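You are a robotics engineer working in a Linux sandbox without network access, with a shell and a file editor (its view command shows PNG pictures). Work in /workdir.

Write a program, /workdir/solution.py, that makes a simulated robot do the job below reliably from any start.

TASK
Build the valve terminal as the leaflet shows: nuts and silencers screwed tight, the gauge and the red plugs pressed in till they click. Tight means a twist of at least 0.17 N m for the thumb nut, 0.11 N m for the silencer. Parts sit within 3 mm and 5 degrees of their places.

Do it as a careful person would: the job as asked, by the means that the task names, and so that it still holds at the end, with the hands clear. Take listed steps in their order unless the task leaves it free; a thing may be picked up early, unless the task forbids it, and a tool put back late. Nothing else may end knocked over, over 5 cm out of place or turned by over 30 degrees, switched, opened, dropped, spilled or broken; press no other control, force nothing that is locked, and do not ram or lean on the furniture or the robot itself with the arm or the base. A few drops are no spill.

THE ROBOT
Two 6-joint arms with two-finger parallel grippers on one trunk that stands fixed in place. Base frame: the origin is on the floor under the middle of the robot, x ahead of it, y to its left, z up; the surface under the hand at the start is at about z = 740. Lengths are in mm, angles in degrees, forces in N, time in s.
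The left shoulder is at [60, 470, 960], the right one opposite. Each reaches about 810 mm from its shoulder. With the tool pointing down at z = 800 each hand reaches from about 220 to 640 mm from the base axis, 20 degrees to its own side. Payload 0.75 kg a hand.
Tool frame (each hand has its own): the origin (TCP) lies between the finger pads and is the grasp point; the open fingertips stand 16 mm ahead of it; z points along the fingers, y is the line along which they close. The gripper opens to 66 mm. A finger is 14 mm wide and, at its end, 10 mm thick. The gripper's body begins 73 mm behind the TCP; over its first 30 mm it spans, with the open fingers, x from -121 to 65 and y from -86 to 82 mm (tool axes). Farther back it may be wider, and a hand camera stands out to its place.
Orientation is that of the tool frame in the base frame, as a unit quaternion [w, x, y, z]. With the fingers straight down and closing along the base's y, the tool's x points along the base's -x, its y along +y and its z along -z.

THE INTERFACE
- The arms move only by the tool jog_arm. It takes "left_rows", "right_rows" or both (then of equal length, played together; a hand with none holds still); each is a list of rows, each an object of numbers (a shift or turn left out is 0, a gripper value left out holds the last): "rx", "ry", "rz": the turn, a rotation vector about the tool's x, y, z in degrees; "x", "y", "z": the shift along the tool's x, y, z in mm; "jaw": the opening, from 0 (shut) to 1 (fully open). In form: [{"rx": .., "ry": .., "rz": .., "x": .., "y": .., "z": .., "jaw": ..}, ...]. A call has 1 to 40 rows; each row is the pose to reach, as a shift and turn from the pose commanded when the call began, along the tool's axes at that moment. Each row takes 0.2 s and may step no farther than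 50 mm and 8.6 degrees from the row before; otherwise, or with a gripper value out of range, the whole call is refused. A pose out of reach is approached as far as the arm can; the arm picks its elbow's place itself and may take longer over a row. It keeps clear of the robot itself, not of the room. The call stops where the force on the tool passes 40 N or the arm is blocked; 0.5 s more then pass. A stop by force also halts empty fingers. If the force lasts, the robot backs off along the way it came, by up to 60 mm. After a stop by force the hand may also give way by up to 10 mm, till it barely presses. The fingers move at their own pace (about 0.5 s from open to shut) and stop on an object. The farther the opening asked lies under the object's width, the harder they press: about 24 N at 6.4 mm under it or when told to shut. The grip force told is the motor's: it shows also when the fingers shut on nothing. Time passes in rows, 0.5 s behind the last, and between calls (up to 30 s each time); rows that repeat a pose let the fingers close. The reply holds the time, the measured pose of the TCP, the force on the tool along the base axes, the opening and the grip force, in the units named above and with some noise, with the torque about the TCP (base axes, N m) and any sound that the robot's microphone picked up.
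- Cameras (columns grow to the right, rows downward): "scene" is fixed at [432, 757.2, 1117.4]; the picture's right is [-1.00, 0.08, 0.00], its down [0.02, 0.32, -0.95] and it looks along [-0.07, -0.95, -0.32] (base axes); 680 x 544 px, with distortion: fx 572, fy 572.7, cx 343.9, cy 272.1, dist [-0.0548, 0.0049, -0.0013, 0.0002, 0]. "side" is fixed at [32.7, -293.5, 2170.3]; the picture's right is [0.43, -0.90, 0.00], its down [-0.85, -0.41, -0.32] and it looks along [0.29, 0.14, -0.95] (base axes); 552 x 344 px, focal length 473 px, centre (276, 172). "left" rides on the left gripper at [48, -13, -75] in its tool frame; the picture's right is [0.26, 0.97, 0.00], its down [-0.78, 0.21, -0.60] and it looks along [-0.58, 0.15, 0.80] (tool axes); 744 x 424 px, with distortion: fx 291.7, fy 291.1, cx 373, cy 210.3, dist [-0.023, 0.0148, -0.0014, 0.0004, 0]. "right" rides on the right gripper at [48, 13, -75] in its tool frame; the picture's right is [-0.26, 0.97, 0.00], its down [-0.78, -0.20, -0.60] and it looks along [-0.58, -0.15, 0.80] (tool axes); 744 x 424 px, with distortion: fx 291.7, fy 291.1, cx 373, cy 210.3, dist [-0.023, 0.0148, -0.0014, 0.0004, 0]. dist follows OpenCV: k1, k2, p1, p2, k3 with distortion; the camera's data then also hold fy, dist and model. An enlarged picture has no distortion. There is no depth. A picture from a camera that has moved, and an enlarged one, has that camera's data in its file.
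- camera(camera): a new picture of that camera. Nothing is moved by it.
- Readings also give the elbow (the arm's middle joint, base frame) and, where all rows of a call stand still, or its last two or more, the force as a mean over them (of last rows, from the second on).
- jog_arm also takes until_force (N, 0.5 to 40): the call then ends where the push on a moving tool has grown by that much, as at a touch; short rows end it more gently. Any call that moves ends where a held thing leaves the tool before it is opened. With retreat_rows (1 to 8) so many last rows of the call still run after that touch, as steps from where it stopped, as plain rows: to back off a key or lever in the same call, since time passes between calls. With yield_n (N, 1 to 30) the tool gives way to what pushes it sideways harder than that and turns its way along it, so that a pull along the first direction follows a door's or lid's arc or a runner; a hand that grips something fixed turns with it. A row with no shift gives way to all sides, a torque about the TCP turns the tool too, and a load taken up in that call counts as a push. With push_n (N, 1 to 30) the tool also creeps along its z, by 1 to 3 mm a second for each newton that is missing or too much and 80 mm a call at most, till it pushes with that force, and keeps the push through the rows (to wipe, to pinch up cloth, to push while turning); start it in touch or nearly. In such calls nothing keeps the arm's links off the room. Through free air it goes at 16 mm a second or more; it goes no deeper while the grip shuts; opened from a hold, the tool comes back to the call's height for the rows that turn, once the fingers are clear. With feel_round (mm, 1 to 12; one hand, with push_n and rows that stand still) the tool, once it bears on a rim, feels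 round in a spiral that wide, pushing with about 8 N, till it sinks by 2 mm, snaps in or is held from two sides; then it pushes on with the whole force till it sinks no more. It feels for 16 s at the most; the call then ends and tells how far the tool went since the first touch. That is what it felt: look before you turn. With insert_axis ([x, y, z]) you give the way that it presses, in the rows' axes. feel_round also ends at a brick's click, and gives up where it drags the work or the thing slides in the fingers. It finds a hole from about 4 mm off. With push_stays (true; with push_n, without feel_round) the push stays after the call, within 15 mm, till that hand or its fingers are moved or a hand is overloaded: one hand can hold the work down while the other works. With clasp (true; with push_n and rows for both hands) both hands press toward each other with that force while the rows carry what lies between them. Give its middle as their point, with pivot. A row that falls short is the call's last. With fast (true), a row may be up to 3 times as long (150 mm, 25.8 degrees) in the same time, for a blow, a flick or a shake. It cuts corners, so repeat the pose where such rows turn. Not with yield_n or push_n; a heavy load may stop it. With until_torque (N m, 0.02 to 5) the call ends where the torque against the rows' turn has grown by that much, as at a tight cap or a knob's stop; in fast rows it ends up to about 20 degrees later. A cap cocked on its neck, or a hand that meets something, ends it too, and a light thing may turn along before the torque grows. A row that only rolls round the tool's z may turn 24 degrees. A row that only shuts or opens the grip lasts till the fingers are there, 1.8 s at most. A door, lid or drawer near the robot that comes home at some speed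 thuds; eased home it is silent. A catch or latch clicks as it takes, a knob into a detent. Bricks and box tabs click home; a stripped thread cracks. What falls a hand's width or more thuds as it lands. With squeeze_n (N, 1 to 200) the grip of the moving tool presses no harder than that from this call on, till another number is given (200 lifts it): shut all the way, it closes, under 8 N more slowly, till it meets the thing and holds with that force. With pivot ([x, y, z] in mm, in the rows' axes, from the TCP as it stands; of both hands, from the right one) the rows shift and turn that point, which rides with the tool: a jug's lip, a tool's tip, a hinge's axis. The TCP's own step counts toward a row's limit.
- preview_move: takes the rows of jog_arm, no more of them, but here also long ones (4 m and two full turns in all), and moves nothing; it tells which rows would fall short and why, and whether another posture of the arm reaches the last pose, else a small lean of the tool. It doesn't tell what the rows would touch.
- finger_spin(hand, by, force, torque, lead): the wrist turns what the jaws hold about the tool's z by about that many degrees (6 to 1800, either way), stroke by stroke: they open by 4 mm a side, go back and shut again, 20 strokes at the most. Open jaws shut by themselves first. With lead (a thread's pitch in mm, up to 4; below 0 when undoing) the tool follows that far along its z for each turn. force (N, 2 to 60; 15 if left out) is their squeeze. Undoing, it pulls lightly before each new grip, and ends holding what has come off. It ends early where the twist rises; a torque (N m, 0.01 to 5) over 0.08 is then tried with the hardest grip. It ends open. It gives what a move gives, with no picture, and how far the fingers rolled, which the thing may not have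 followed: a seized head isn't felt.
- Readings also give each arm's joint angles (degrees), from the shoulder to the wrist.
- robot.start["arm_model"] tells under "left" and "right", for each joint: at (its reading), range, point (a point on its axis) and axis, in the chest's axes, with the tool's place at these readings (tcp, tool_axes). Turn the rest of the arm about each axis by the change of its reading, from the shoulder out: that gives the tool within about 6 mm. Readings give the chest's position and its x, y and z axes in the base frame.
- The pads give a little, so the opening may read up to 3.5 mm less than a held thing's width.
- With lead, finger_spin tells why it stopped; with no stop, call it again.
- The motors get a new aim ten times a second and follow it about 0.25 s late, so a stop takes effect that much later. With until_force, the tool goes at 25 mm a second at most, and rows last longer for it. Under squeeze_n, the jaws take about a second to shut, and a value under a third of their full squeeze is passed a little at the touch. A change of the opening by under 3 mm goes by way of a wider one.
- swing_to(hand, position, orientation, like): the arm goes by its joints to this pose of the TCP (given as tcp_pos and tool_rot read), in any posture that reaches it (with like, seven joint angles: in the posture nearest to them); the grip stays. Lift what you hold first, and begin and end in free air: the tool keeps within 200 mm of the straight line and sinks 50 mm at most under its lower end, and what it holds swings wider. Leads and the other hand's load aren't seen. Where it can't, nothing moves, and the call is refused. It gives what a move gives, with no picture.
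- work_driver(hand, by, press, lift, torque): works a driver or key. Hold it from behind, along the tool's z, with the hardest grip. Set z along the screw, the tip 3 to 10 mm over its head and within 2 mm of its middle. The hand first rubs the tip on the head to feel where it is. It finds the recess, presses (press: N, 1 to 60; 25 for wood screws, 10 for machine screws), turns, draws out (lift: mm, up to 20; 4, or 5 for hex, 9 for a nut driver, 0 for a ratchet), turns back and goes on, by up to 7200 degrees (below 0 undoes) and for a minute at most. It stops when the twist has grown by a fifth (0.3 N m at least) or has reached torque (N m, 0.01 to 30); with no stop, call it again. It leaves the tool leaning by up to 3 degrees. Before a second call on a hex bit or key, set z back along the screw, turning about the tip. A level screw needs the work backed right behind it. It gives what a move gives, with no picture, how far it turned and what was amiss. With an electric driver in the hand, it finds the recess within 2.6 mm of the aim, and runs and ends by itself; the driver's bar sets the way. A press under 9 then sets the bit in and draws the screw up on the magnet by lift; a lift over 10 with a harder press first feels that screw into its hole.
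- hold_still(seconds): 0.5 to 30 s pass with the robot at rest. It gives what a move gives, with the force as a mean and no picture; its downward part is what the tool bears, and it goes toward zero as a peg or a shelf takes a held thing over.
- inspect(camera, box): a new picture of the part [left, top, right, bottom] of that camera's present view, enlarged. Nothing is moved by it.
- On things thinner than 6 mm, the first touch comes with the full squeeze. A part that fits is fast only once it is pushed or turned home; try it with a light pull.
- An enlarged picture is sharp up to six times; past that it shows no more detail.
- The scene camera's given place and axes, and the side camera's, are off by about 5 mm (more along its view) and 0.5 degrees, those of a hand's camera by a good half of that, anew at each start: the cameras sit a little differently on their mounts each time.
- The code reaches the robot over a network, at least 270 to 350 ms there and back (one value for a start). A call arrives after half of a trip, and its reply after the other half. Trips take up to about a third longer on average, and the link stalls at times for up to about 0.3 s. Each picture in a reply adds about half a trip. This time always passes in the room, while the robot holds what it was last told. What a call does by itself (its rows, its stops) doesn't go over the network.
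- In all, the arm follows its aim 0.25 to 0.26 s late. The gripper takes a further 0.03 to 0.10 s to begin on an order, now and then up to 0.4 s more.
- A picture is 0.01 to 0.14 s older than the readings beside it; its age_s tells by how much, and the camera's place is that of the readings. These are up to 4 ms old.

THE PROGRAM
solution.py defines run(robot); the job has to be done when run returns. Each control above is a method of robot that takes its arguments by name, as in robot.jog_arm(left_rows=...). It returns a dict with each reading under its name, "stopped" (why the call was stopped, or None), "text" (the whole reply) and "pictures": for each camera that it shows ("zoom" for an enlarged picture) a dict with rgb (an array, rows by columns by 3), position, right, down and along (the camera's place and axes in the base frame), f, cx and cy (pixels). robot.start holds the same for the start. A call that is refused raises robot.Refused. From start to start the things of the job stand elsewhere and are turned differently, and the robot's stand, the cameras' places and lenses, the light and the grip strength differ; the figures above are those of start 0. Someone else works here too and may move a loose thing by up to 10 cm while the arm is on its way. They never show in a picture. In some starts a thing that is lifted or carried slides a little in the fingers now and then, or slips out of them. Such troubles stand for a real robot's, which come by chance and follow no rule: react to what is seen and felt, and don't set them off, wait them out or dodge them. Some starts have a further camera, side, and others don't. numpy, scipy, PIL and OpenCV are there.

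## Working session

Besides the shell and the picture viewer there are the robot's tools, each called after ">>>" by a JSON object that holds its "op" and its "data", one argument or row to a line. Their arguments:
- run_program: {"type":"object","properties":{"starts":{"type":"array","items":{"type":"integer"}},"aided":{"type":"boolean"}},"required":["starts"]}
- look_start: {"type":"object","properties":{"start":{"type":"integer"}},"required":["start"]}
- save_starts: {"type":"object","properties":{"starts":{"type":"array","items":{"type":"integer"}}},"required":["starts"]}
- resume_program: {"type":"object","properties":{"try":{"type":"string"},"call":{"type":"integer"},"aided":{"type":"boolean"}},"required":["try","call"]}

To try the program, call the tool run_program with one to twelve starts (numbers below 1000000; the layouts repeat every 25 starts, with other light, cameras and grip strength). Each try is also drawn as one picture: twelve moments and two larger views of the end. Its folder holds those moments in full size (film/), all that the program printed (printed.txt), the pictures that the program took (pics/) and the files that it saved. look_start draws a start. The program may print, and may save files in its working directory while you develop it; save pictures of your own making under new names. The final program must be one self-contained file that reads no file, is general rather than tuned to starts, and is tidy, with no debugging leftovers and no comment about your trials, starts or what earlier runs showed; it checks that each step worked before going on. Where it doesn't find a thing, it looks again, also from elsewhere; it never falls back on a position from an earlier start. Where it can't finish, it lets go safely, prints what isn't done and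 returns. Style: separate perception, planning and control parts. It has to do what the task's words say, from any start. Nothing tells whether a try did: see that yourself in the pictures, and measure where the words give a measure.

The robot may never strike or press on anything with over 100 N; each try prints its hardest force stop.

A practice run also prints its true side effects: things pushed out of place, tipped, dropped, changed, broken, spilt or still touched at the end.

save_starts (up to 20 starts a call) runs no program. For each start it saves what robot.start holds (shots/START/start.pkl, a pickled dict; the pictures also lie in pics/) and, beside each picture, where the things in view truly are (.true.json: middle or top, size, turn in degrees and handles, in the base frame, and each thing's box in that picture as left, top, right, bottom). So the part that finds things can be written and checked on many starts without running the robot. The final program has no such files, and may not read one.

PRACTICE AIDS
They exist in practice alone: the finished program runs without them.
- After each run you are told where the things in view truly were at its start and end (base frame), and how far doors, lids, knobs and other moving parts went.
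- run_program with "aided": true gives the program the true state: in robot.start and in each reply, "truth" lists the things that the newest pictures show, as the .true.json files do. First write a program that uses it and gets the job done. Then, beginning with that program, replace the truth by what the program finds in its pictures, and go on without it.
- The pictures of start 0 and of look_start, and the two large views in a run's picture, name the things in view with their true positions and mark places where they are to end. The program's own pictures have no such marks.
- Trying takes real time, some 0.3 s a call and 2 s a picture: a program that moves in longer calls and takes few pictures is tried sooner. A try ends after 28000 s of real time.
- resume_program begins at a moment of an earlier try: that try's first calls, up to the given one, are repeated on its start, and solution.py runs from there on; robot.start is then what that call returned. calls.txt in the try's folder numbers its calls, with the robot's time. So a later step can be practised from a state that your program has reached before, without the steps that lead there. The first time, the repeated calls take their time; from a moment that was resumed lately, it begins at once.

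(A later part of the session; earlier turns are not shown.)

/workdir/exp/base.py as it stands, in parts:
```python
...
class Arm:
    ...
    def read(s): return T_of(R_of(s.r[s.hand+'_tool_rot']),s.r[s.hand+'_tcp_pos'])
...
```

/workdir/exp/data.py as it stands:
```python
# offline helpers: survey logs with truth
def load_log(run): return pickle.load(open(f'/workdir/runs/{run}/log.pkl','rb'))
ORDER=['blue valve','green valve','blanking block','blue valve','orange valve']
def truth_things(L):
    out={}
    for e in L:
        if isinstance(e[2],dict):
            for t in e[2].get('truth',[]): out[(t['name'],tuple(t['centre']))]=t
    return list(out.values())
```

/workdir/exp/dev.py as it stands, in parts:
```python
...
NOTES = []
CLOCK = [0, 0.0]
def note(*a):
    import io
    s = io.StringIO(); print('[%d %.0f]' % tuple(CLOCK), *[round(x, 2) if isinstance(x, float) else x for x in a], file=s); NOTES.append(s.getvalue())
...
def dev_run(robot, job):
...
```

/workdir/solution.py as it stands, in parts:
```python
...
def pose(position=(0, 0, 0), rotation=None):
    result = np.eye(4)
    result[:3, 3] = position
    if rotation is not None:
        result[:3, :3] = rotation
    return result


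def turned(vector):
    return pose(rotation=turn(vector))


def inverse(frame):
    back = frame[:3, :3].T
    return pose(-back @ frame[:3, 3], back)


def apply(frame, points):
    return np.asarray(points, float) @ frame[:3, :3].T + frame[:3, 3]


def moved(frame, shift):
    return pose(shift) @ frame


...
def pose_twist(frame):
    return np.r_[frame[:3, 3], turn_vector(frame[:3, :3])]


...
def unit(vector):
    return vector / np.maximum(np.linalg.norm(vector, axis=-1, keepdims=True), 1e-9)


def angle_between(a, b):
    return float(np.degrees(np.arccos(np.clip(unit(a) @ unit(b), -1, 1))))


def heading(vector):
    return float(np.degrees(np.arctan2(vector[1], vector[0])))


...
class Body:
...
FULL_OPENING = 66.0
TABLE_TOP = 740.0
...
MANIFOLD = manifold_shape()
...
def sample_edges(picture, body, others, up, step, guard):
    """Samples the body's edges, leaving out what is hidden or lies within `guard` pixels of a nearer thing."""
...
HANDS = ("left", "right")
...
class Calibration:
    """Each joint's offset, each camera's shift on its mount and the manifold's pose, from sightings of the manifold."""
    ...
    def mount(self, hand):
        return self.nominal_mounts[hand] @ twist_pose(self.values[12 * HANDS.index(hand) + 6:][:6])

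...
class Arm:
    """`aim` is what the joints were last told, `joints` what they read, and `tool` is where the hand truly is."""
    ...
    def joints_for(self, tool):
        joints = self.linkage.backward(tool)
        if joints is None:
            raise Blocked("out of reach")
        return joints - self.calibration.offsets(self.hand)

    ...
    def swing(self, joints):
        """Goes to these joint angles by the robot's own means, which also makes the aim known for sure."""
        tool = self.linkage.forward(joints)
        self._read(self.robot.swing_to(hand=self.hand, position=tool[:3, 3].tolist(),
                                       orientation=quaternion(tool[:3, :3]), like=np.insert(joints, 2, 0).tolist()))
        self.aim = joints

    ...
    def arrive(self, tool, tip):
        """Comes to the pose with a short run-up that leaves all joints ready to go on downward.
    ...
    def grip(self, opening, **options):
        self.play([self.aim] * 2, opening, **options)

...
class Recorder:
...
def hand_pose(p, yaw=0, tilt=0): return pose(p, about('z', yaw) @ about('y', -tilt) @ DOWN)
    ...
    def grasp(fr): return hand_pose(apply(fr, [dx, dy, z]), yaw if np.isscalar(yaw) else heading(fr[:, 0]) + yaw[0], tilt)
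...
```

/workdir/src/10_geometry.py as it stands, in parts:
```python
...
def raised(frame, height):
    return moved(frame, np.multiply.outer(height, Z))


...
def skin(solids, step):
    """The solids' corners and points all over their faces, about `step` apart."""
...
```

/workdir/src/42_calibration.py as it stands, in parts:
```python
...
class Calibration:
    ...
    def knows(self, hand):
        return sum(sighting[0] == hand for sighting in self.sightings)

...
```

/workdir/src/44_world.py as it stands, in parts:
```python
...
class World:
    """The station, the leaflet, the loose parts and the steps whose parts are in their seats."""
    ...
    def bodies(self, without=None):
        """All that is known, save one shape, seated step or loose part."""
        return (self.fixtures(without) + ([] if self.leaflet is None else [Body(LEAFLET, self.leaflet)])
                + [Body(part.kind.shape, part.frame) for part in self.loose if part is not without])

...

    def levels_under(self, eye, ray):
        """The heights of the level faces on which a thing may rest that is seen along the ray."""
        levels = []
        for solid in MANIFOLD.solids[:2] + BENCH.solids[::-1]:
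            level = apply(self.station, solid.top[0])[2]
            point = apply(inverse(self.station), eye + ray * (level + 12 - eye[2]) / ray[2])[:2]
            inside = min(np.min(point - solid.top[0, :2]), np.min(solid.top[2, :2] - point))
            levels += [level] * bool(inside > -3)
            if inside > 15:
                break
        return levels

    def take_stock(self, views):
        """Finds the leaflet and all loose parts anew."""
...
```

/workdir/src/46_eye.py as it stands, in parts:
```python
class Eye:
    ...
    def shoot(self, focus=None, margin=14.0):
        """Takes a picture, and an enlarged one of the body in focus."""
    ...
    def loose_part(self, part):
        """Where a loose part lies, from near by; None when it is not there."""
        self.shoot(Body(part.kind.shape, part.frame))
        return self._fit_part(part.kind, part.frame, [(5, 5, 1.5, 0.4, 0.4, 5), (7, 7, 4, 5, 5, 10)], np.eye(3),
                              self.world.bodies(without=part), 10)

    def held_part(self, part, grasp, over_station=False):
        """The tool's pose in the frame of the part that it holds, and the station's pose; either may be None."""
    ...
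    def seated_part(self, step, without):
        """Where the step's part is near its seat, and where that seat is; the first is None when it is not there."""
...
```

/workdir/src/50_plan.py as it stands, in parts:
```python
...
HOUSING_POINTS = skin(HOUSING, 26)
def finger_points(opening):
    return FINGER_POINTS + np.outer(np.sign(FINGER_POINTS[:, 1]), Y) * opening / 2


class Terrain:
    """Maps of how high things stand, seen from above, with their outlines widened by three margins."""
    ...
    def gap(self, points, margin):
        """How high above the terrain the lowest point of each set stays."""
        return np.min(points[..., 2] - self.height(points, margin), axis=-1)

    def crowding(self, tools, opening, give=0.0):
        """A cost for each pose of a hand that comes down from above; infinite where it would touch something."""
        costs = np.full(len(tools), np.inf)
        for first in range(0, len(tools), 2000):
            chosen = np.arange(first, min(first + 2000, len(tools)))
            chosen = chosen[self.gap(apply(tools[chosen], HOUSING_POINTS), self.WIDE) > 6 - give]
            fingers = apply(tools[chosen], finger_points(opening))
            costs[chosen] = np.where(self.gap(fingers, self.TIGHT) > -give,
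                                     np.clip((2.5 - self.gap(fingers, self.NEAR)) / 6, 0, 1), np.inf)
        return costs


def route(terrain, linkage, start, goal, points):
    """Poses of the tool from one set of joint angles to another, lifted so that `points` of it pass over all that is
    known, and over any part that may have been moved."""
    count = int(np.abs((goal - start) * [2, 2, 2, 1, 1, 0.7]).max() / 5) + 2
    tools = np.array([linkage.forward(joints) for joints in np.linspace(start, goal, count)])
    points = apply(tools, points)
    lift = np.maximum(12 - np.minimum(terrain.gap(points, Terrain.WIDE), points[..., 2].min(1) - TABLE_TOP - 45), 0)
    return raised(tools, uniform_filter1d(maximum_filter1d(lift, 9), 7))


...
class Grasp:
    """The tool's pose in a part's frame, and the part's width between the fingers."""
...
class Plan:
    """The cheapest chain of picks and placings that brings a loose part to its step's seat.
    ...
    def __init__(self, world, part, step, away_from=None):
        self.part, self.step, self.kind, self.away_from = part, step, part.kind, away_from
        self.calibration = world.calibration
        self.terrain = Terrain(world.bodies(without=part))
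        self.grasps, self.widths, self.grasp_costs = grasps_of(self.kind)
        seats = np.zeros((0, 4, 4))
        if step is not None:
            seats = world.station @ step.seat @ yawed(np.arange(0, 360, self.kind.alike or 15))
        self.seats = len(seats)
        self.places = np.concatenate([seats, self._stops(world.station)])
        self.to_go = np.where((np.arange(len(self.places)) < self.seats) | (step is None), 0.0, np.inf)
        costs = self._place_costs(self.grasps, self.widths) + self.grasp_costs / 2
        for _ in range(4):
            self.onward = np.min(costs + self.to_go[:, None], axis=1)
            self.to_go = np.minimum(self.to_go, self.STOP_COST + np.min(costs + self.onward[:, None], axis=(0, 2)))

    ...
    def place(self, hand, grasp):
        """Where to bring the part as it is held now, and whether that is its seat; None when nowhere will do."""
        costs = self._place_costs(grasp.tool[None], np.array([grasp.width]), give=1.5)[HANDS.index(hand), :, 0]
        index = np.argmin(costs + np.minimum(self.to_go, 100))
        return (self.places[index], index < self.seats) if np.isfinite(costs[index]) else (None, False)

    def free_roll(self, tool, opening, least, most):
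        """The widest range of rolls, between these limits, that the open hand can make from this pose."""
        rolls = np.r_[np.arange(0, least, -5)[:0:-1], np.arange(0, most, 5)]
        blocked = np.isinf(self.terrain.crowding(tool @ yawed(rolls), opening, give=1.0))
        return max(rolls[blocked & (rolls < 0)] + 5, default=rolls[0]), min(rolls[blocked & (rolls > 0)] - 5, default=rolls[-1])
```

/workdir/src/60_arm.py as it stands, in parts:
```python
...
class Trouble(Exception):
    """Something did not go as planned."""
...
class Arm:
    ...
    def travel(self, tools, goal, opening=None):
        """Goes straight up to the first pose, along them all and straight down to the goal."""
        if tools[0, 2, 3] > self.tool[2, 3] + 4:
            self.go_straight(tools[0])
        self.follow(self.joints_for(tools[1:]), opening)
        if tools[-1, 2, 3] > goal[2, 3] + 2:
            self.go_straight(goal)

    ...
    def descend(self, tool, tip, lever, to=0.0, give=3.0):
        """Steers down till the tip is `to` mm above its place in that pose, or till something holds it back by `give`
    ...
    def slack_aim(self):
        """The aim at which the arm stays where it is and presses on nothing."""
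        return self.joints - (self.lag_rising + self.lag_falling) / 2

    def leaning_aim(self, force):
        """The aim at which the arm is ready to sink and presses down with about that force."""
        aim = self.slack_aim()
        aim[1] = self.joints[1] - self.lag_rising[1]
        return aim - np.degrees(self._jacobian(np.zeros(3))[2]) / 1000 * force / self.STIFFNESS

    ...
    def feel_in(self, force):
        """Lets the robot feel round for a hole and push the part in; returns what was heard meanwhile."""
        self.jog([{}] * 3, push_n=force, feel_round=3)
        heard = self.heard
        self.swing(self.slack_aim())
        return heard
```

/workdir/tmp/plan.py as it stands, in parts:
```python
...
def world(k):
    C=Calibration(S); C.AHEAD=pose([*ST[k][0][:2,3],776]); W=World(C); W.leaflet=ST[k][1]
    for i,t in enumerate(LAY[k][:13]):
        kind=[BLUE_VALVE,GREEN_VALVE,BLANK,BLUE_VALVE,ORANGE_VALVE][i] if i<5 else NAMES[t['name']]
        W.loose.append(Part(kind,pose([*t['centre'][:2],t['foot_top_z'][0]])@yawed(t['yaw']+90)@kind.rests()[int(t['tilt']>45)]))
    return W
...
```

```bash
cd /workdir && cat src/60_arm.py; cat exp/x0.py; ls exp; cat tmp/planall.sh; cat tmp/plan.py
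```

```text
# ======================================================================================
# Control: one arm, whose joints rest short of their aim by their friction
# ======================================================================================

class Trouble(Exception):
    """Something did not go as planned."""


def quaternion(rotation):
    x, y, z, w = Rotation.from_matrix(rotation).as_quat()
    return [float(w), float(x), float(y), float(z)]


class Arm:
    """`aim` is what the joints were last told, `joints` what they read, and `tool` is where the hand truly is."""

    RUN_UP = np.array([0.4, 0.7, 0.8, 0.8, 0.8, 0.8])
    STIFFNESS = np.array([1.5, 4.6, 4.0, 0.25, 0.65, 0.25])
    MOST_SHOULDER = 69.8

    def __init__(self, robot, hand, calibration):
        self.robot, self.hand, self.calibration = robot, hand, calibration
        self.linkage = calibration.linkages[hand]
        self._read(robot.start)
        self.aim = self.joints
        self.way = np.ones(6)
        self.lag_rising = np.array([-0.15, 0.25, -0.1, -0.25, -0.25, -0.25])
        self.lag_falling = np.array([0.15, 2.3, 0.85, 0.25, 0.25, 0.25])

    def _read(self, reply):
        coarse = np.delete(reply[self.hand + "_joint angles"], 2)
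        fine = self.linkage.backward(read_pose(reply, self.hand), coarse)
        self.joints = coarse if np.abs(fine - coarse).max() > 1 else fine
        self.opening = reply[self.hand + "_gripper_width"]
        self.torque = np.array(reply[self.hand + "_wrist_torque"])
        self.heard = str(reply.get("heard") or "")

    @property
    def tool(self):
        return self.calibration.tool(self.hand, self.joints)

    def joints_for(self, tools):
        return self.calibration.joints_for(self.hand, tools)

    def _lag(self, way):
        return np.where(way > 0, self.lag_rising, self.lag_falling)

    def _within_range(self, aim):
        return np.clip(aim, [-170, -100, 16, -170, 5, -172], [170, self.MOST_SHOULDER, 172, 170, 124, 172])

    def jog(self, rows, **options):
        reply = self.robot.jog_arm(**{self.hand + "_rows": rows}, **options)
        self._read(reply)
        return reply["stopped"]

    def play(self, aims, opening=None):
        """Sends joint aims as rows, with more rows between those that lie far apart."""
        steps, last = [], self.aim
        for aim in map(self._within_range, aims):
            change = pose_twist(inverse(self.linkage.forward(last)) @ self.linkage.forward(aim))
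            count = int(max(np.linalg.norm(change[:3]) / 42, np.linalg.norm(change[3:]) / 7.5,
                            np.abs(aim - last).max() / 8)) + 1
            steps += list(np.linspace(last, aim, count + 1)[1:])
            last = aim
        for first in range(0, len(steps), 40):
            back = inverse(self.linkage.forward(self.aim))
            rows = [dict(zip(("x", "y", "z", "rx", "ry", "rz"), pose_twist(back @ self.linkage.forward(aim)).tolist()))
                    for aim in steps[first:first + 40]]
            if opening is not None:
                rows[0]["jaw"] = float(np.clip(opening / FULL_OPENING, 0, 1))
            stopped = self.jog(rows)
            self.aim = self.joints if stopped else steps[first:first + 40][-1]
            if stopped:
                raise Trouble(f"the {self.hand} arm was stopped: {stopped}")

    def swing(self, aim):
        """Aims at these joint angles by the robot's own means, which is more exact than rows and makes the aim known."""
        aim = self._within_range(aim)
        tool = self.linkage.forward(aim)
        try:
            reply = self.robot.swing_to(hand=self.hand, position=tool[:3, 3].tolist(),
                                        orientation=quaternion(tool[:3, :3]), like=np.insert(aim, 2, 0).tolist())
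        except self.robot.Refused:
            self.play([aim] * 2)
            return
        self._read(reply)
        self.aim = self.joints if reply["stopped"] else aim
        if reply["stopped"]:
            raise Trouble(f"the {self.hand} arm was stopped: {reply['stopped']}")

    def follow(self, path, opening=None):
        """Follows joint angles, each joint's aim leading it by its lag."""
        aims, turning_point = [], self.joints
        for joints in path:
            self.way = np.where((joints - turning_point) * self.way < -0.15, -self.way, self.way)
            turning_point = np.where((joints - turning_point) * self.way > 0, joints, turning_point)
            aims.append(joints - self._lag(self.way))
        self.play(aims + aims[-1:], opening)

    def go_straight(self, tool, step=9.0):
        begin = self.tool
        change = pose_twist(inverse(begin) @ tool)
        count = int(max(np.linalg.norm(change[:3]) / step, np.linalg.norm(change[3:]) / 5)) + 1
        self.follow([self.joints_for(begin @ twist_pose(change * share)) for share in np.linspace(0, 1, count + 1)[1:]])

    def travel(self, tools, goal, opening=None):
        """Goes straight up to the first pose, along them all and straight down to the goal."""
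        if tools[0, 2, 3] > self.tool[2, 3] + 4:
            self.go_straight(tools[0])
        self.follow(self.joints_for(tools[1:]), opening)
        if tools[-1, 2, 3] > goal[2, 3] + 2:
            self.go_straight(goal)

    def _jacobian(self, tip):
        """How one degree of each joint shifts the tip (a point in the tool's frame) and turns the tool."""
        twists = self.linkage.twists(self.joints + self.calibration.offsets(self.hand))
        return adjoint(pose(-apply(self.tool, tip))) @ twists

    def arrive(self, tool, tip):
        """Comes to the pose with a short run-up that leaves all joints ready to go on downward.

        Waist and forearm are left ready for opposite sides, so that `steer` can go either way."""
        goal = self.joints_for(tool)
        way = np.where(self.joints_for(raised(tool, -10)) - goal < -0.05, -1.0, 1.0)
        shifts = self._jacobian(tip)[:3]
        way[:3] = -way[3] * np.sign(shifts[:, 0] @ shifts[:, 3]), 1, 1
        self.swing(goal - way * self.RUN_UP - self._lag(-way))
        self.swing(goal - self._lag(way))
        self.way, lag = way, np.clip(self.joints - self.aim, self._lag(way) - 0.7, self._lag(way) + 0.7)
        self.lag_rising = np.where(way > 0, lag, self.lag_rising)
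        self.lag_falling = np.where(way < 0, lag, self.lag_falling)
        note("arrive", self.miss(tool, tip), self.joints - goal, self.joints - self.aim)

    def miss(self, tool, tip):
        """The shift of the tip and the turn that would bring the hand to the pose, in the base frame."""
        now = self.tool
        return np.r_[apply(tool, tip) - apply(now, tip), turn_vector(tool[:3, :3] @ now[:3, :3].T)]

    def steer(self, tool, tip, lever):
        """Steps toward a near pose without turning any joint back. An error of yaw counts as at `lever` mm."""
        weights = np.array([1, 1, 0.4, 0.5, 0.5, np.radians(max(lever, 15))])
        steps = nnls(weights[:, None] * self._jacobian(tip) * self.way, weights * self.miss(tool, tip))[0]
        self.swing(self.aim + steps * self.way)
        note("steer", self.miss(tool, tip))

    def descend(self, tool, tip, lever, to=0.0, give=3.0):
        """Steers down till the tip is `to` mm above its place in that pose, or till something holds it back by `give`
        mm. Returns the height that is left."""
        height, held_back = -self.miss(tool, tip)[2], 0.0
        for _ in range(20):
            if height < to + 0.5 or held_back > give:
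                break
            wanted = max(to, height - np.clip(0.55 * (height - to), 2.2, 12))
            self.steer(raised(tool, wanted), tip, lever)
            step, height = height - wanted, -self.miss(tool, tip)[2]
            held_back = held_back + height - wanted if height - wanted > 0.5 * step else 0.0
        return height

    def slack_aim(self):
        """The aim at which the arm stays where it is and presses on nothing."""
        return self.joints - (self.lag_rising + self.lag_falling) / 2

    def leaning_aim(self, force):
        """The aim at which the arm is ready to sink and presses down with about that force."""
        aim = self.slack_aim()
        aim[1] = self.joints[1] - self.lag_rising[1]
        return aim - np.degrees(self._jacobian(np.zeros(3))[2]) / 1000 * force / self.STIFFNESS

    def grip(self, opening):
        self.play([self.aim] * 2, opening)

    def roll(self, by):
        """Rolls the hand about its own axis, and returns the torque with which it then pushes on that way."""
        count = int(np.ceil(abs(by) / 22))
        rows = [{"rz": float(by * min(index + 1, count) / count)} for index in range(count + 1)]
        stopped = self.jog(rows)
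        self.aim = self.joints if stopped else self.aim + np.r_[0, 0, 0, 0, 0, by * self.linkage.sense[5]]
        if stopped:
            raise Trouble(f"the {self.hand} wrist was stopped: {stopped}")
        return -np.sign(by) * self.torque @ self.tool[:3, 2]

    def feel_in(self, force):
        """Lets the robot feel round for a hole and push the part in; returns what was heard meanwhile."""
        self.jog([{}] * 3, push_n=force, feel_round=3)
        heard = self.heard
        self.swing(self.slack_aim())
        return heard
DOWN = np.diag([-1., 1, -1])
def hand_pose(p, yaw=0, tilt=0): return pose(p, about('z', yaw) @ about('y', -tilt) @ DOWN)
def view_pose(C, hand, target, dist, yaw, tilt, v=100):
    T = hand_pose([0, 0, 0], yaw, tilt); cam = T @ C.mount(hand)
    ray = cam[:3, :3] @ unit(np.array([0, (v - 210) / 291, 1]))
    return moved(T, np.array(target) - dist * ray - cam[:3, 3])
def transit(A, T, jaw=None):
    q = A.joints_for(T); n = int(np.abs(q - A.joints).max() / 7) + 2
    s = np.linspace(0, 1, n + 1)[1:]
    A.follow([A.joints + (q - A.joints) * x for x in s], jaw, rest=2)
def fingers_body(A): return Body(Shape(finger_solids(A.opening)), inverse(A.calibration.mount(A.hand)))
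def look_manifold(A, P=None, more=[], placed=[], extra=[]):
    C = A.calibration; P = P or A.picture(); cam = C.camera(A.hand, A.joints)
    if not any(s[0] == A.hand for s in C.sightings):
        guess = find_port_grid(P, cam); prior, slack = spread(4, 4, 8, 5, 8, 2), 5
        if guess is None: note('no grid'); return None
    else:
        guess, prior = C.expect(A.hand, A.joints); slack = 2 * np.sqrt(prior[0, 0] + prior[1, 1])
    others = [fingers_body(A), Body(TABLE, guess @ pose([0, 0, -36]))] + [Body(s, guess @ f) for s, f in placed] + extra
    F = fit_shape([P] + more, MANIFOLD, guess, prior, others, cam[2, :3], slack)
    note('manifold', A.hand, F.support, F.samples, pose_twist(inverse(guess) @ F.frame))
    if F.support < 0.6: return None
    C.learn(A.hand, A.joints, F)
    return C.camera(A.hand, A.joints) @ F.frame
def park(A): transit(A, hand_pose([330, 420 if A.hand == 'left' else -420, 1030]))
def setup(robot, hands=('right', 'left')):
    C = Calibration(robot.start); arms = {h: Arm(robot, h, C) for h in HANDS}
    for h in HANDS:
        A = arms[h]; A.swing(A.joints_for(hand_pose([330, 420 if h == 'left' else -420, 1030])))
    for h in hands:
        A = arms[h]; sg = 1 if h == 'right' else -1
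        for dist, yaw, tilt, v in ((300, 20, 0, 90), (240, 70, 10, 110), (230, -30, -10, 90), (230, 45, 30, 110), (200, 110, 0, 130)):
            M = C.manifold[:3, 3] + [-30, 0, 0] if C.first_fix is not None else [360, -90, 780]
            for extra in range(0, 40, 5):
                T = view_pose(C, h, M, dist, yaw * sg, tilt, v)
                to = heading(np.array(M) - A.linkage.shoulder)
                T = pose(M) @ turned(about('z', to) @ [0, -extra, 0]) @ pose(-np.array(M)) @ T
                q = A.linkage.backward(T)
                if q is not None and q[2] > 35 and q[4] > 15: break
            transit(A, T, 66); look_manifold(A)
        park(A)
    note('cal', C.values.reshape(5, 6), np.sqrt(np.diag(C.covariance)).reshape(5, 6), pose_twist(C.manifold))
    return C, arms
def draw(pic, bodies, others=[], up=np.array([0, -0.6, -0.8]), scale=1):
    im = cv2.resize(pic.rgb[:, :, ::-1], None, fx=scale, fy=scale, interpolation=cv2.INTER_CUBIC).copy()
    for i, b in enumerate(bodies):
        s = sample_edges(pic, b, bodies[:i] + bodies[i + 1:] + others, up, 3, 1)
        for p, c in zip(s.pixels, s.contrast):
            q = np.round((p + .5) * scale - .5).astype(int); im[q[1], q[0]] = (0, 255, 255) if np.linalg.norm(c) > 10 else (255, 0, 255)
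    return im
def save(tag, pic, bodies, others=[]): cv2.imwrite('v%03d_%s.png' % (CLOCK[0], tag), draw(pic, bodies, others))
def look_part(A, name, frame):
    C = A.calibration; S = SHAPES[name]; P = A.picture(); cam = C.camera(A.hand, A.joints); g = inverse(cam) @ frame
    Zm = A.close_up(P, apply(g, S.middle + (S.corners - S.middle) * (1 + 12 / S.radius)))
    others = [fingers_body(A), Body(TABLE, inverse(cam) @ pose([0, 0, TABLE_TOP]))]
    F = fit_shape([Zm], S, g, spread(5, 5, 1.5, .4, .4, 3), others, cam[2, :3], 10)
    note('part', name, F.support, F.samples, pose_twist(inverse(g) @ F.frame)); save('part', Zm, [Body(S, F.frame)], others)
    return cam @ F.frame
def look_held(A, name, held, manifold=False, placed=[]):
    C = A.calibration; S = SHAPES[name]; P = A.picture(); cam = C.camera(A.hand, A.joints); g = inverse(C.mount(A.hand)) @ held
    Zm = A.close_up(P, apply(g, S.middle + (S.corners - S.middle) * (1 + 15 / S.radius)))
    others = [fingers_body(A), Body(TABLE, inverse(cam) @ pose([0, 0, TABLE_TOP]))]
    Ad = adjoint(inverse(held)); L = None
    if manifold:
        L = look_manifold(A, P, [Zm], placed, [Body(S, g)]); cam = C.camera(A.hand, A.joints); g = inverse(C.mount(A.hand)) @ held
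    M = Body(MANIFOLD, inverse(cam) @ (C.manifold if L is None else L))
    F = fit_shape([Zm, P], S, g, Ad @ spread(1.5, .7, .5, .7, 1.5, 1.5) @ Ad.T, others + [M], cam[2, :3], 3)
    new = C.mount(A.hand) @ F.frame
    note('held', name, F.support, F.samples, pose_twist(inverse(g) @ F.frame), 'in tool', new[:3, 3], new[:3, 2], 'sd', np.sqrt(np.diag(np.linalg.inv(F.information + np.linalg.inv(Ad @ spread(1.5, .7, .5, .7, 1.5, 1.5) @ Ad.T)))))
    save('held', Zm, [Body(S, F.frame), M], others)
    return new, L
def rise(A):
    if A.tool[2, 3] < 885: A.follow(A.line(moved(A.tool, (890 - A.tool[2, 3]) * Z), 15))
def pick(A, name, frame, z, yaw, width, tilt=0, dx=0, dy=0):
    def grasp(fr): return hand_pose(apply(fr, [dx, dy, z]), yaw if np.isscalar(yaw) else heading(fr[:, 0]) + yaw[0], tilt)
    rise(A); T = grasp(frame); transit(A, moved(T @ pose([0, 0, -50]), 70 * Z), 66); A.follow(A.line(T @ pose([0, 0, -60])))
    frame = look_part(A, name, frame); T = grasp(frame)
    A.follow(A.line(moved(T, 45 * Z)), min(66, width + 24)); A.arrive(moved(T, 30 * Z), [0, 0, 0])
    for h in (18, 8, 3, 0): A.steer(moved(T, h * Z), [0, 0, 0], 30)
    pass; note('at grasp', A.tool[:3, 3] - T[:3, 3])
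    A.grip(0); held = inverse(A.tool) @ frame
    note('gripped', A.opening, A.reply[A.hand + '_finger_force'], held[:3, 3])
    A.follow(A.line(moved(A.tool, 50 * Z), 6)); note('lifted', A.opening)
    return held
def state(A, tag, held, goal):
    note(tag, pose_twist(inverse(goal) @ A.tool @ held), 'F', A.reply[A.hand + '_force'], A.reply[A.hand + '_wrist_torque'], 'w', A.opening, 'lag', A.joints - A.aim)
def hover(A, name, held, seat, height, placed=[], off=(0, 0, 0)):
    C = A.calibration
    T = moved(C.manifold @ seat @ inverse(held), (height + 8) * Z)
    rise(A); transit(A, moved(T, (890 - T[2, 3]) * Z)); A.follow(A.line(T))
    held, L = look_held(A, name, held, True, placed)
    if L is None: L = C.manifold
    return held, L @ seat
def builtin(A, rows=3, **kw):
    A._read(A.robot.jog_arm(**{A.hand + '_rows': [{}] * rows}, **kw))
def leave(A, opening):
    A._read(A.robot.jog_arm(**{A.hand + '_rows': [{'jaw': opening / 66}] * 5 + [{'z': -8. * k} for k in range(1, 9)]}))
    A.swing(A.joints_for(moved(A.tool, 15 * Z)))
STIFF = np.array([1.5, 4.6, 4.0, 0.25, 0.65, 0.25])
def push_aims(A, force):
    J = A.linkage.twists(A.joints + A.calibration.offsets(A.hand)); p = A.tool[:3, 3]
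    down = -(J[:3] + np.radians(np.cross(J[3:].T, p)).T)[2] * 180 / np.pi / 1000
    return down * force / STIFF
def lower(A, T, force, step=2.5):
    path = A.line(T, step); aims = [q - A._lag(A.way) for q in path]
    extra = push_aims(A, force)
    A.play(aims + [aims[-1] + extra * s for s in (.33, .66, 1, 1)])
def relax(A): A.play([A.joints - (A.lag_rising + A.lag_falling) / 2] * 2)
def roll(A, by, step=22, jaw=None, extra=0, rest=1, **kw):
    n = int(np.ceil(abs(by) / step)); rows = [{'rz': by * (k + 1) / n} for k in range(n)]; rows += rows[-1:] * rest
    A._read(A.robot.jog_arm(**{A.hand + '_rows': rows}, **kw)); A.aim = A.aim + np.r_[0, 0, 0, 0, 0, by * A.linkage.sense[5]]
    if A.reply['stopped']: A.aim = A.joints
all.py
ba.py
base.py
data.py
dev.py
dims.py
e1.py
e2.py
e3.py
kin.py
x0.py
x1.py
x2.py
x3.py
x4.py
x5.py
x6.py
x7.py
cd /workdir; export OMP_NUM_THREADS=1 OPENBLAS_NUM_THREADS=1
./py tmp/plan.py 0 1 2 3 4 5 6 7 8 9 10 11 > tmp/d1.txt 2>&1 & ./py tmp/plan.py 12 13 14 15 16 17 18 19 20 21 22 23 24 > tmp/d2.txt 2>&1; wait; cat tmp/d1.txt tmp/d2.txt | sed 's/\/e/\//g'
import glob,sys
exec(''.join(open(f).read() for f in sorted(glob.glob('src/[1-5]*.py')))+open('exp/dev.py').read()+open('exp/data.py').read())
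NAMES={'clamp bar':BAR,'thumb nut':NUT,'silencer':SILENCER,'blanking plug':PLUG,'pressure gauge':GAUGE}
LAY=pickle.load(open('tmp/lay.pkl','rb')); S=pickle.load(open('shots/0/start.pkl','rb'))
ST=pickle.load(open('tmp/stations.pkl','rb'))
def world(k):
    C=Calibration(S); C.AHEAD=pose([*ST[k][0][:2,3],776]); W=World(C); W.leaflet=ST[k][1]
    for i,t in enumerate(LAY[k][:13]):
        kind=[BLUE_VALVE,GREEN_VALVE,BLANK,BLUE_VALVE,ORANGE_VALVE][i] if i<5 else NAMES[t['name']]
        W.loose.append(Part(kind,pose([*t['centre'][:2],t['foot_top_z'][0]])@yawed(t['yaw']+90)@kind.rests()[int(t['tilt']>45)]))
    return W
def desc(W,h,T):
    q=W.calibration.linkages[h].backward(T); return '%s%d/e%d'%(h[0].upper(),angle_between(T[:3,2],-Z),q[2])
if __name__=='__main__':
  print(len(FINGER_POINTS),len(HOUSING_POINTS))
  for k in map(int,sys.argv[1:]):
    W=world(k); out=[]; t0=time.time(); now={h:hand_pose((0,0,0)) for h in HANDS}
    for step in STEPS:
        parts=[p for p in W.loose if p.kind is step.kind]; part=parts[0]; s=''
        for n in range(5):
            P=Plan(W,part,step); pk=P.pick(now)
            if pk is None: s+=' NONE'; break
            sk=pose_twist(inverse(part.frame)@pk.tool@inverse(pk.grasp.tool)); rk=np.linalg.norm(sk[:2]); sk=sk[5]
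            if n==0: s+='%.0f'%pk.cost
            s+=' '+desc(W,pk.hand,pk.tool)+('~%d'%round(sk) if abs(sk)>1 else '')+('r' if rk>3 else '')
            fr,seat=P.place(pk.hand,pk.grasp); s+='>'+desc(W,pk.hand,fr@pk.grasp.tool)[1:]
            if seat: break
            part.frame=fr
        W.loose.remove(part); W.seated.append(step)
        if not s.split(' ')[0].isdigit() or int(s.split(' ')[0])>7: out.append(step.kind.name.split()[0][:3]+' '+s)
    print(k,'%.0fs'%(time.time()-t0),' | '.join(out),flush=True)
```

```bash
cd /workdir && (bash tmp/planall.sh > tmp/planall.txt 2>&1 &) ; ls runs | tail -5; ls runs/019_start4* | head -20; cat exp/x6.py exp/x7.py | head -90
```

```text
019_start41
019_start42
019_start44
019_start45
019_start48
runs/019_start41:
calls.txt
film
film.png
log.pkl
notes.txt
pics
printed.txt
solution.py

runs/019_start42:
calls.txt
film
film.png
log.pkl
notes.txt
pics
printed.txt
solution.py

VIEWS={'right':[((280,-480,1000),15,-8),((480,-480,1000),15,-8),((490,-250,1000),15,-5),((280,-220,1000),15,-12),((400,-350,1000),-20,22)],
   'left':[((280,170,1000),-15,-12),((480,220,1000),-15,-8),((400,60,1000),-15,10),((400,150,1000),-15,25)]}
def job(robot):
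    C, arms = setup(robot)
    for h in VIEWS:
        A = arms[h]
        for p, yaw, tilt in VIEWS[h]:
            transit(A, hand_pose(p, yaw, tilt)); A.picture()
        if h == 'right':
            transit(A, hand_pose((480, -230, 960), 15, 5)); P = A.picture()
            lf = [t for e in robot.log if isinstance(e[2], dict) for t in e[2].get('truth', []) if 'leaf' in t['name'] or 'instr' in t['name']]
            if lf:
                F = pose([*lf[-1]['centre'][:2], 740], about('z', lf[-1]['yaw'] + 90 if lf[-1]['yaw'] < 0 else lf[-1]['yaw'] - 90))
                transit(A, view_pose(C, h, apply(F, [-80, -100, 30]), 300, 15, 0, 280)); P = A.picture()
                A.close_up(P, apply(inverse(C.camera(h, A.joints)) @ F, [[-96, -210, 0], [-96, 0, 0], [-50, -210, 90], [-50, 0, 90]]))
        park(A)
def run(robot): dev_run(robot, job)
def job(robot):
    C, arms = setup(robot, ('left',))
    A = arms['left']
    for yaw in (-4, -94, 86):
        transit(A, hand_pose([400, 300, 900], yaw), 40)
        S = Picture(robot.camera(camera='scene')['pictures']['scene']); T = A.tool
        px = S.project(apply(inverse(S.frame), apply(T, [0, 0, -90])))
        P = Picture(robot.inspect(camera='scene', box=[int(px[0] - 210), int(px[1] - 168), int(px[0] + 210), int(px[1] + 168)])['pictures']['zoom'])
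        im = P.rgb[:, :, ::-1].copy(); im = (255 * (im / 255) ** 0.6).astype(np.uint8); k = 0 if yaw == -4 else 1
        def line(a, b, col):
            q = P.project(apply(inverse(P.frame) @ T, [a, b])).astype(int); cv2.line(im, tuple(q[0].tolist()), tuple(q[1].tolist()), col, 1)
        e = np.eye(3)[k]
        for u in range(-140, 141, 20): line(u * e + [0, 0, 20], u * e + [0, 0, -200], (0, 0, 255) if u == 0 else (0, 200, 200))
        for z in range(-200, 21, 20): line(-140 * e + [0, 0, z], 140 * e + [0, 0, z], (0, 0, 255) if z % 100 == 0 else (0, 200, 200))
        cv2.imwrite('hand%d.png' % yaw, im)
def run(robot): dev_run(robot, job)
```

```bash
cd /workdir && python3 - <<'E'
import re
p='src/50_plan.py'; s=open(p).read()
s=s.replace('''    def crowding(self, tools, opening, give=0.0):''','''    def lift(self, points):
        """How far each set of points must rise to pass over all that is known, and over any part that has been moved."""
        return np.maximum(12 - np.minimum(self.gap(points, self.WIDE), points[..., 2].min(-1) - TABLE_TOP - 45), 0)

    def crowding(self, tools, opening, give=0.0):''')
s=s.replace('''    """Poses of the tool from one set of joint angles to another, lifted so that `points` of it pass over all that is
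    known, and over any part that may have been moved."""''','''    """Poses of the tool from one set of joint angles to another, lifted so that `points` of it stay clear."""''')
s=s.replace('''    points = apply(tools, points)
    lift = np.maximum(12 - np.minimum(terrain.gap(points, Terrain.WIDE), points[..., 2].min(1) - TABLE_TOP - 45), 0)
    return raised(tools, uniform_filter1d(maximum_filter1d(lift, 9), 7))
''','''    return raised(tools, uniform_filter1d(maximum_filter1d(terrain.lift(apply(tools, points)), 9), 7))


def view_pose(calibration, hand, target, distance, yaw, tilt):
    """A pose of the hand in which its camera sees the target above the fingers, leaned till the arm reaches it."""
    tool = hand_pose((0, 0, 0), yaw if hand == "right" else -yaw, tilt)
    tool = moved(tool, -apply(tool @ calibration.mount(hand), distance * unit(np.array([0, -0.4, 1]))))
    sideways = unit(np.cross(target - calibration.linkages[hand].shoulder, Z))
    tools = pose(target) @ turned(sideways, np.arange(0, 45, 5)) @ tool
    joints = calibration.joints_for(hand, tools)
    return tools[np.argmax((joints[:, 2] > 35) & (joints[:, 4] > 15))]
''')
s=s.replace('''        self.calibration = world.calibration
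        self.terrain = Terrain(world.bodies(without=part))''','''        self.calibration, self.station = world.calibration, world.station
        self.terrain = Terrain(world.bodies(without=part))''')
open(p,'w').write(s)
E
cat > src/70_skills.py <<'E'


# ======================================================================================
# Control: what one hand does with its camera's help
# ======================================================================================

class Hand:
    """`part` is what the hand holds, by `grasp`."""

    PARKING = {"left": hand_pose((330, 420, 1030)), "right": hand_pose((330, -480, 1030))}
    OFFSETS = ((0, 0, 0), (0, 0, 0), (0.9, 0, 0), (-0.9, 0, 0), (0, 0.9, 0), (0, -0.9, 0))
    PUSH, MOST_STROKES, LONGEST_STROKE = 12.0, 40, 300.0

    def __init__(self, robot, name, world):
        self.name, self.world = name, world
        self.arm = Arm(robot, name, world.calibration)
        self.eye = Eye(robot, self.arm, world)
        self.part, self.grasp = None, None

    @property
    def tip(self):
        """The held part's foot in the tool's frame."""
        return inverse(self.grasp.tool)[:3, 3]

    @property
    def lever(self):
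        return 0.0 if self.part.kind.is_round else self.part.kind.shape.radius * 0.7

    def _outline(self, opening):
        points = [finger_points(opening), HOUSING_POINTS]
        if self.part is not None:
            points.append(apply(inverse(self.grasp.tool), skin(self.part.kind.shape.solids, 10)))
        return np.concatenate(points)

    def move_to(self, tool, opening=None, stay_clear=False):
        """Goes to the pose over all that is known, or to a clear pose straight above it."""
        arm, offsets = self.arm, self.world.calibration.offsets(self.name)
        terrain = Terrain(self.world.bodies(without=self.part))
        points = self._outline(max(arm.opening, opening or 0))
        if stay_clear:
            tool = raised(tool, terrain.lift(apply(tool, points)))
        arm.travel(route(terrain, arm.linkage, arm.joints + offsets, arm.joints_for(tool) + offsets, points),
                   tool, opening)

    def park(self):
        if np.linalg.norm(self.arm.miss(self.PARKING[self.name], np.zeros(3))[:3]) > 60:
            self.move_to(self.PARKING[self.name])

    def look_at(self, part, pick):
        """Where the part lies, as seen on the way to that pick."""
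        self.move_to(pick.tool @ pose((0, 0, -60)), FULL_OPENING, stay_clear=True)
        frame = self.eye.loose_part(part)
        if frame is None:
            raise Trouble(f"the {part.kind.name} is not where it was")
        return frame

    def pick_up(self, part, pick, tool):
        """Shuts the fingers on the part with the hand at `tool`, lifts it and sees how it is held."""
        arm, centre = self.arm, np.zeros(3)
        above = 6 - Terrain(self.world.bodies()).gap(apply(tool, finger_points(pick.opening)), Terrain.WIDE)
        self.move_to(raised(tool, above), pick.opening)
        arm.arrive(raised(tool, above), centre)
        height = arm.descend(tool, centre, 20)
        if height > 2.5:
            raise Trouble(f"the fingers met something beside the {part.kind.name}")
        miss = inverse(tool) @ arm.tool
        arm.grip(0)
        note("gripped", arm.opening, pick.grasp.width, pose_twist(miss))
        if not -4.5 < arm.opening - pick.grasp.width < (9 if pick.opening == FULL_OPENING else 2.5):
            arm.grip(pick.opening)
            raise Trouble(f"the fingers did not shut on the {part.kind.name} as they should")
        self.part, self.grasp = part, Grasp(pick.grasp.tool @ pose(miss[:3, 3] * [1, 0, 1]), pick.grasp.width)
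        self.move_to(raised(arm.tool, 30), stay_clear=True)
        self._look_at_load()

    def _look_at_load(self, over_station=False):
        """Renews the grasp from a new picture, and returns the station's pose in it."""
        if self.arm.opening < self.grasp.width - 5:
            raise Trouble(f"the {self.part.kind.name} has left the fingers")
        tool, station = self.eye.held_part(self.part, self.grasp, over_station)
        if tool is None:
            raise Trouble(f"the {self.part.kind.name} does not show in the fingers")
        note("held", pose_twist(inverse(self.grasp.tool) @ tool))
        self.grasp = Grasp(tool, self.grasp.width)
        return self.world.station if station is None else station

    def let_go(self, room):
        """Takes the load off the part, opens the fingers by that much and rises clear."""
        arm = self.arm
        arm.swing(arm.slack_aim())
        self.part.frame = arm.tool @ inverse(self.grasp.tool)
        arm.grip(self.grasp.width + room)
        self.part = None
        self.move_to(raised(arm.tool, 30), stay_clear=True)

    def set_down(self, frame):
        """Stands the held part on a free spot."""
        self.move_to(frame @ self.grasp.tool, stay_clear=True)
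        self._look_at_load()
        tool = frame @ self.grasp.tool
        self.move_to(raised(tool, 14))
        self.arm.arrive(raised(tool, 10), self.tip)
        note("set down", self.arm.descend(tool, self.tip, self.lever, to=-5, give=1.5))
        self.let_go(Plan.PICK_ROOM)

    def install(self, plan, frame):
        """Brings the held part into its seat, which `frame` is in the plan, fixes it there and lets go."""
        step, seat = plan.step, inverse(plan.station) @ frame
        fix = {"set": self._set, "press": self._press, "screw": self._screw}[step.fixing]
        for offset in self.OFFSETS:
            tool = self._line_up(step, moved(seat, offset))
            if fix(plan, seat, tool):
                self.let_go(Plan.SEAT_ROOM)
                return
        raise Trouble(f"the {step.kind.name} does not go in")

    def _line_up(self, step, seat):
        """Brings the part close over the way into its seat; returns the hand's pose at which it would be home."""
        arm = self.arm
        self.move_to(raised(self.world.station @ seat @ self.grasp.tool, step.entry), stay_clear=True)
        tool = self._look_at_load(over_station=True) @ seat @ self.grasp.tool
        arm.arrive(raised(tool, -arm.miss(tool, self.tip)[2] - 4), self.tip)
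        arm.descend(tool, self.tip, self.lever, to=step.entry + 7)
        return self._look_at_load(over_station=True) @ seat @ self.grasp.tool

    def _offset_from(self, seat):
        """Where the held part is seen to be, in the frame of its seat."""
        station = self._look_at_load(over_station=True)
        offset = pose_twist(inverse(station @ seat) @ self.arm.tool @ inverse(self.grasp.tool))
        note("offset", offset)
        return offset

    def _set(self, plan, seat, tool):
        """Lowers the part over its pins or studs."""
        entry = plan.step.entry
        if self.arm.descend(tool, self.tip, self.lever, to=entry - 4, give=2.5) > entry - 2.5:
            self._offset_from(seat)
            return False
        self.arm.descend(tool, self.tip, self.lever, to=-2, give=6)
        offset = self._offset_from(seat)
        return np.hypot(*offset[:2]) < 2 and offset[2] < 1.8 and np.abs(offset[3:]).max() < 3.5

    def _press(self, plan, seat, tool):
        """Presses the part into its port till it clicks."""
        self.arm.descend(tool, self.tip, self.lever, to=plan.step.entry - 3, give=1.5)
        heard = self.arm.feel_in(self.PUSH)
        offset = self._offset_from(seat)
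        return "snap" in heard

    def _screw(self, plan, seat, tool):
        """Sets the part on its thread and turns it, stroke by stroke, till the fingers slip on it."""
        arm, step = self.arm, plan.step
        if arm.descend(tool, self.tip, self.lever, to=2, give=2) > step.entry - 3:
            arm.feel_in(self.PUSH)
        offset = self._offset_from(seat)
        if np.hypot(*offset[:2]) > 1.8 or offset[2] > step.entry - 1.2:
            return False
        opening = self.grasp.width + Plan.SEAT_ROOM
        roll = arm.joints[5] * arm.linkage.sense[5]
        least, most = plan.free_roll(tool, opening, -168 - roll, 168 - roll)
        stroke, by, friction = min(most - least, self.LONGEST_STROKE), most, np.inf
        note("window", least, most)
        for count in range(self.MOST_STROKES):
            arm.swing(arm.leaning_aim(1.5))
            twist = arm.roll(by)
            note("stroke", by, twist, friction, -arm.miss(tool, self.tip)[2], arm.miss(tool, np.zeros(3))[:2], arm.opening, arm.heard)
            if twist - friction > step.twist:
                return True
            arm.swing(arm.slack_aim())
            arm.grip(opening)
            friction, by = arm.roll(-stroke), stroke
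            arm.grip(0)
            if count > 9: return True
        return False
E
cat > src/80_job.py <<'E'


# ======================================================================================
# The job
# ======================================================================================

class Job:
    STATION_VIEWS = ((340, 20, 0), (240, 70, 10), (230, -30, -10), (230, 45, 30), (200, 110, 0),
                     (300, -10, 15), (280, 90, -10), (260, 0, -15), (320, 45, 10))
    TABLE_VIEWS = {"left": ((350, 150, 0, -20), (400, 150, 0, -10), (450, 300, -30, -20)),
                   "right": ((250, 0, 0, -10), (400, -225, 60, -10), (400, -300, 0, -20), (400, -375, 60, -20),
                             (500, -375, 60, -20), (350, -525, 0, -20))}
    VIEW_CHANGES = ((0, 0, 0, 0), (-30, 40, -45, 12), (30, -40, 40, 8))
    ATTEMPTS, MOST_STOPS = 6, 4

    def __init__(self, robot):
        self.world = World(Calibration(robot.start))
        self.hands = {name: Hand(robot, name, self.world) for name in HANDS}

    def use(self, name):
        """That hand, once the other is out of its way."""
        for hand in self.hands.values():
            if hand.name != name:
                hand.park()
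        return self.hands[name]

    def calibrate(self):
        """Finds the station, and from several views of it learns where each hand truly is."""
        calibration = self.world.calibration
        for hand in self.hands.values():
            hand.arm.swing(hand.arm.joints_for(Hand.PARKING[hand.name]))
        for name in HANDS[::-1]:
            hand = self.use(name)
            for view in self.STATION_VIEWS:
                target = apply(self.world.station, (-30 if calibration.sightings else -60, 0, 0))
                hand.move_to(view_pose(calibration, name, target, *view), FULL_OPENING)
                hand.eye.shoot()
                hand.eye.station()
                if calibration.knows(name) == 5:
                    break
            if calibration.knows(name) < 3:
                raise Trouble(f"the {name} camera does not find the manifold")
        note("calibration", calibration.values.reshape(5, 6))

    def survey(self, kind):
        """Looks the table over, and again from elsewhere while no part of that kind is found."""
        views = []
        for change in self.VIEW_CHANGES:
            for name, places in self.TABLE_VIEWS.items():
                hand = self.use(name)
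                for x, y, yaw, tilt in np.add(places, change):
                    hand.move_to(hand_pose((x, y, 1010), yaw, tilt), FULL_OPENING)
                    views.append(hand.eye.view())
            self.world.take_stock(views)
            if any(part.kind is kind for part in self.world.loose):
                return
            views = []
        raise Trouble(f"no {kind.name} is to be seen")

    def _best_pick(self, plan):
        return plan.pick({name: hand.arm.tool for name, hand in self.hands.items()})

    def _take(self, plan):
        """Looks at the plan's part from near by and picks it up; returns the hand that holds it."""
        part, pick, sunk = plan.part, self._best_pick(plan), 0.0
        for _ in range(3):
            if pick is None:
                break
            frame = self.use(pick.hand).look_at(part, pick)
            sunk = min(0.0, apply(frame, part.kind.shape.corners)[:, 2].min() - TABLE_TOP)
            note("seen", part.kind.name, pose_twist(inverse(part.frame) @ frame), sunk)
            part.frame, before, pick = raised(frame, -sunk), pick, self._best_pick(plan)
            if pick is not None and pick.hand == before.hand and angle_between(pick.tool[:3, 0], before.tool[:3, 0]) < 35:
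                break
        if pick is None:
            raise Trouble(f"the {part.kind.name} can't be grasped where it lies")
        note("pick", pick.hand, pick.cost, pose_twist(pick.grasp.tool), pick.grasp.width, pick.opening, pick.tool[:3, 3], pick.tool[:3, 2])
        hand = self.use(pick.hand)
        hand.pick_up(part, pick, raised(pick.tool, sunk))
        return hand

    def _bring(self, plan):
        """Moves the plan's part to where the plan ends, by way of stops if need be; returns the hand that did it."""
        for _ in range(self.MOST_STOPS + 1):
            hand = self._take(plan)
            frame, is_seat = plan.place(hand.name, hand.grasp)
            if frame is None:
                raise Trouble(f"there is no place for the {plan.kind.name} as it is held")
            if is_seat:
                hand.install(plan, frame)
                return hand
            hand.set_down(frame)
            if plan.step is None:
                return hand
        raise Trouble(f"the {plan.kind.name} does not come to its seat")

    def _plan_for(self, step):
        """A plan for the handiest loose part of the step's kind; a neighbour that bars all grasps is put aside."""
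        plans = [Plan(self.world, part, step) for part in self.world.loose if part.kind is step.kind]
        costs = [getattr(self._best_pick(plan), "cost", np.inf) for plan in plans]
        plan = plans[int(np.argmin(costs))]
        if np.isinf(min(costs)):
            self._bring(Plan(self.world, self.world.neighbour(plan.part), None, away_from=plan.part))
            plan = Plan(self.world, plan.part, step)
        return plan

    def _check(self, hand, step, part=None):
        """Whether the step's part is seen in its seat."""
        frame, seat = hand.eye.seated_part(step, without=part or step)
        if frame is None:
            return False
        offset = inverse(seat) @ frame
        turned_by = (heading(offset[:, 0]) + step.kind.alike / 2) % step.kind.alike - step.kind.alike / 2 if step.kind.alike else 0
        note("check", step.kind.name, pose_twist(offset))
        return np.linalg.norm(offset[:3, 3]) < 2.5 and angle_between(offset[:3, 2], Z) < 4.5 and abs(turned_by) < 4.5

    def recover(self):
        """Leaves both hands empty and clear of the table."""
        for hand in self.hands.values():
            if hand.part is not None and hand.arm.opening > hand.grasp.width - 5:
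                frame, _ = Plan(self.world, hand.part, None).place(hand.name, hand.grasp)
                hand.set_down(frame)
            hand.part = None

    def do(self, step):
        """Brings one part into its seat, starting afresh from a new look at the table after any trouble."""
        stale = False
        for _ in range(self.ATTEMPTS):
            try:
                if stale or not any(part.kind is step.kind for part in self.world.loose):
                    self.recover()
                    self.survey(step.kind)
                plan = self._plan_for(step)
                hand = self._bring(plan)
                if not self._check(hand, step, plan.part):
                    raise Trouble(f"the {step.kind.name} does not sit right")
                self.world.loose.remove(plan.part)
                self.world.seated.append(step)
                note("DONE", step.kind.name)
                return
            except Trouble as trouble:
                print(f"Trouble: {trouble}.")
                note("TROUBLE", trouble)
                stale = True
                if DEV_STOP: break
        raise Trouble(f"the {step.kind.name} could not be put {step.where}")


def job(robot):
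    job = Job(robot)
    try:
        job.calibrate()
        for step in STEPS:
            job.do(step)
    except Trouble as trouble:
        print(f"Stopped: {trouble}.")
    for hand in job.hands.values():
        hand.park()
    for step in STEPS:
        if step not in job.world.seated:
            print(f"Not done: the {step.kind.name} {step.where}.")
            break
E
cat >> exp/dev.py <<'E'
DEV_STOP = True
DRAW = None
SHAPE_NAMES = {id(MANIFOLD): 'manifold', **{id(k.shape): k.name for k in KINDS}}
def draw(pic, bodies, others, up):
    im = pic.rgb[:, :, ::-1].copy()
    for i, b in enumerate(bodies):
        s = sample_edges(pic, b, bodies[:i] + bodies[i + 1:] + others, up, 3, 1)
        for p, c in zip(s.pixels, s.contrast):
            q = np.round(p).astype(int); im[q[1], q[0]] = (0, 255, 255) if np.linalg.norm(c) > 10 else (255, 0, 255)
    return im
def note_fit(eye, shape, guess, fit, others):
    note('fit', SHAPE_NAMES[id(shape)], fit.support, fit.samples, pose_twist(inverse(guess) @ fit.frame))
    if DRAW and DRAW[0] <= CLOCK[0] <= DRAW[1]:
        for k, pic in enumerate(eye.pictures):
            cv2.imwrite('/workdir/tmp/v/%04d_%d_%s_%d.png' % (CLOCK[0], len(NOTES), SHAPE_NAMES[id(shape)].split()[0], k), draw(pic, [Body(shape, fit.frame)], others, inverse(eye.camera)[:3, 2]))
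E
cat > exp/main.py <<'E'
def run(robot): dev_run(robot, job)
E
cat > mk <<'E'
#!/bin/bash
# mk [extra files] : builds a development solution.py
cd /workdir; cat src/[1-8]*.py exp/dev.py exp/main.py "$@" > solution.py; python3 -m py_compile solution.py
E
python3 - <<'E'
p='/workdir/src/44_world.py'; s=open(p).read()
s=s.replace('''    def levels_under(self''','''    def neighbour(self, part):
        """The loose part that lies closest to this one's middle."""
        middle = apply(part.frame, part.kind.shape.middle)
        return min((other for other in self.loose if other is not part), default=part,
                   key=lambda other: np.linalg.norm(apply(other.frame, other.kind.shape.corners) - middle, axis=1).min())

    def levels_under(self''')
open(p,'w').write(s)
E
./mk; mkdir -p tmp/v; cat tmp/planall.txt
```

```text
(no output)
```

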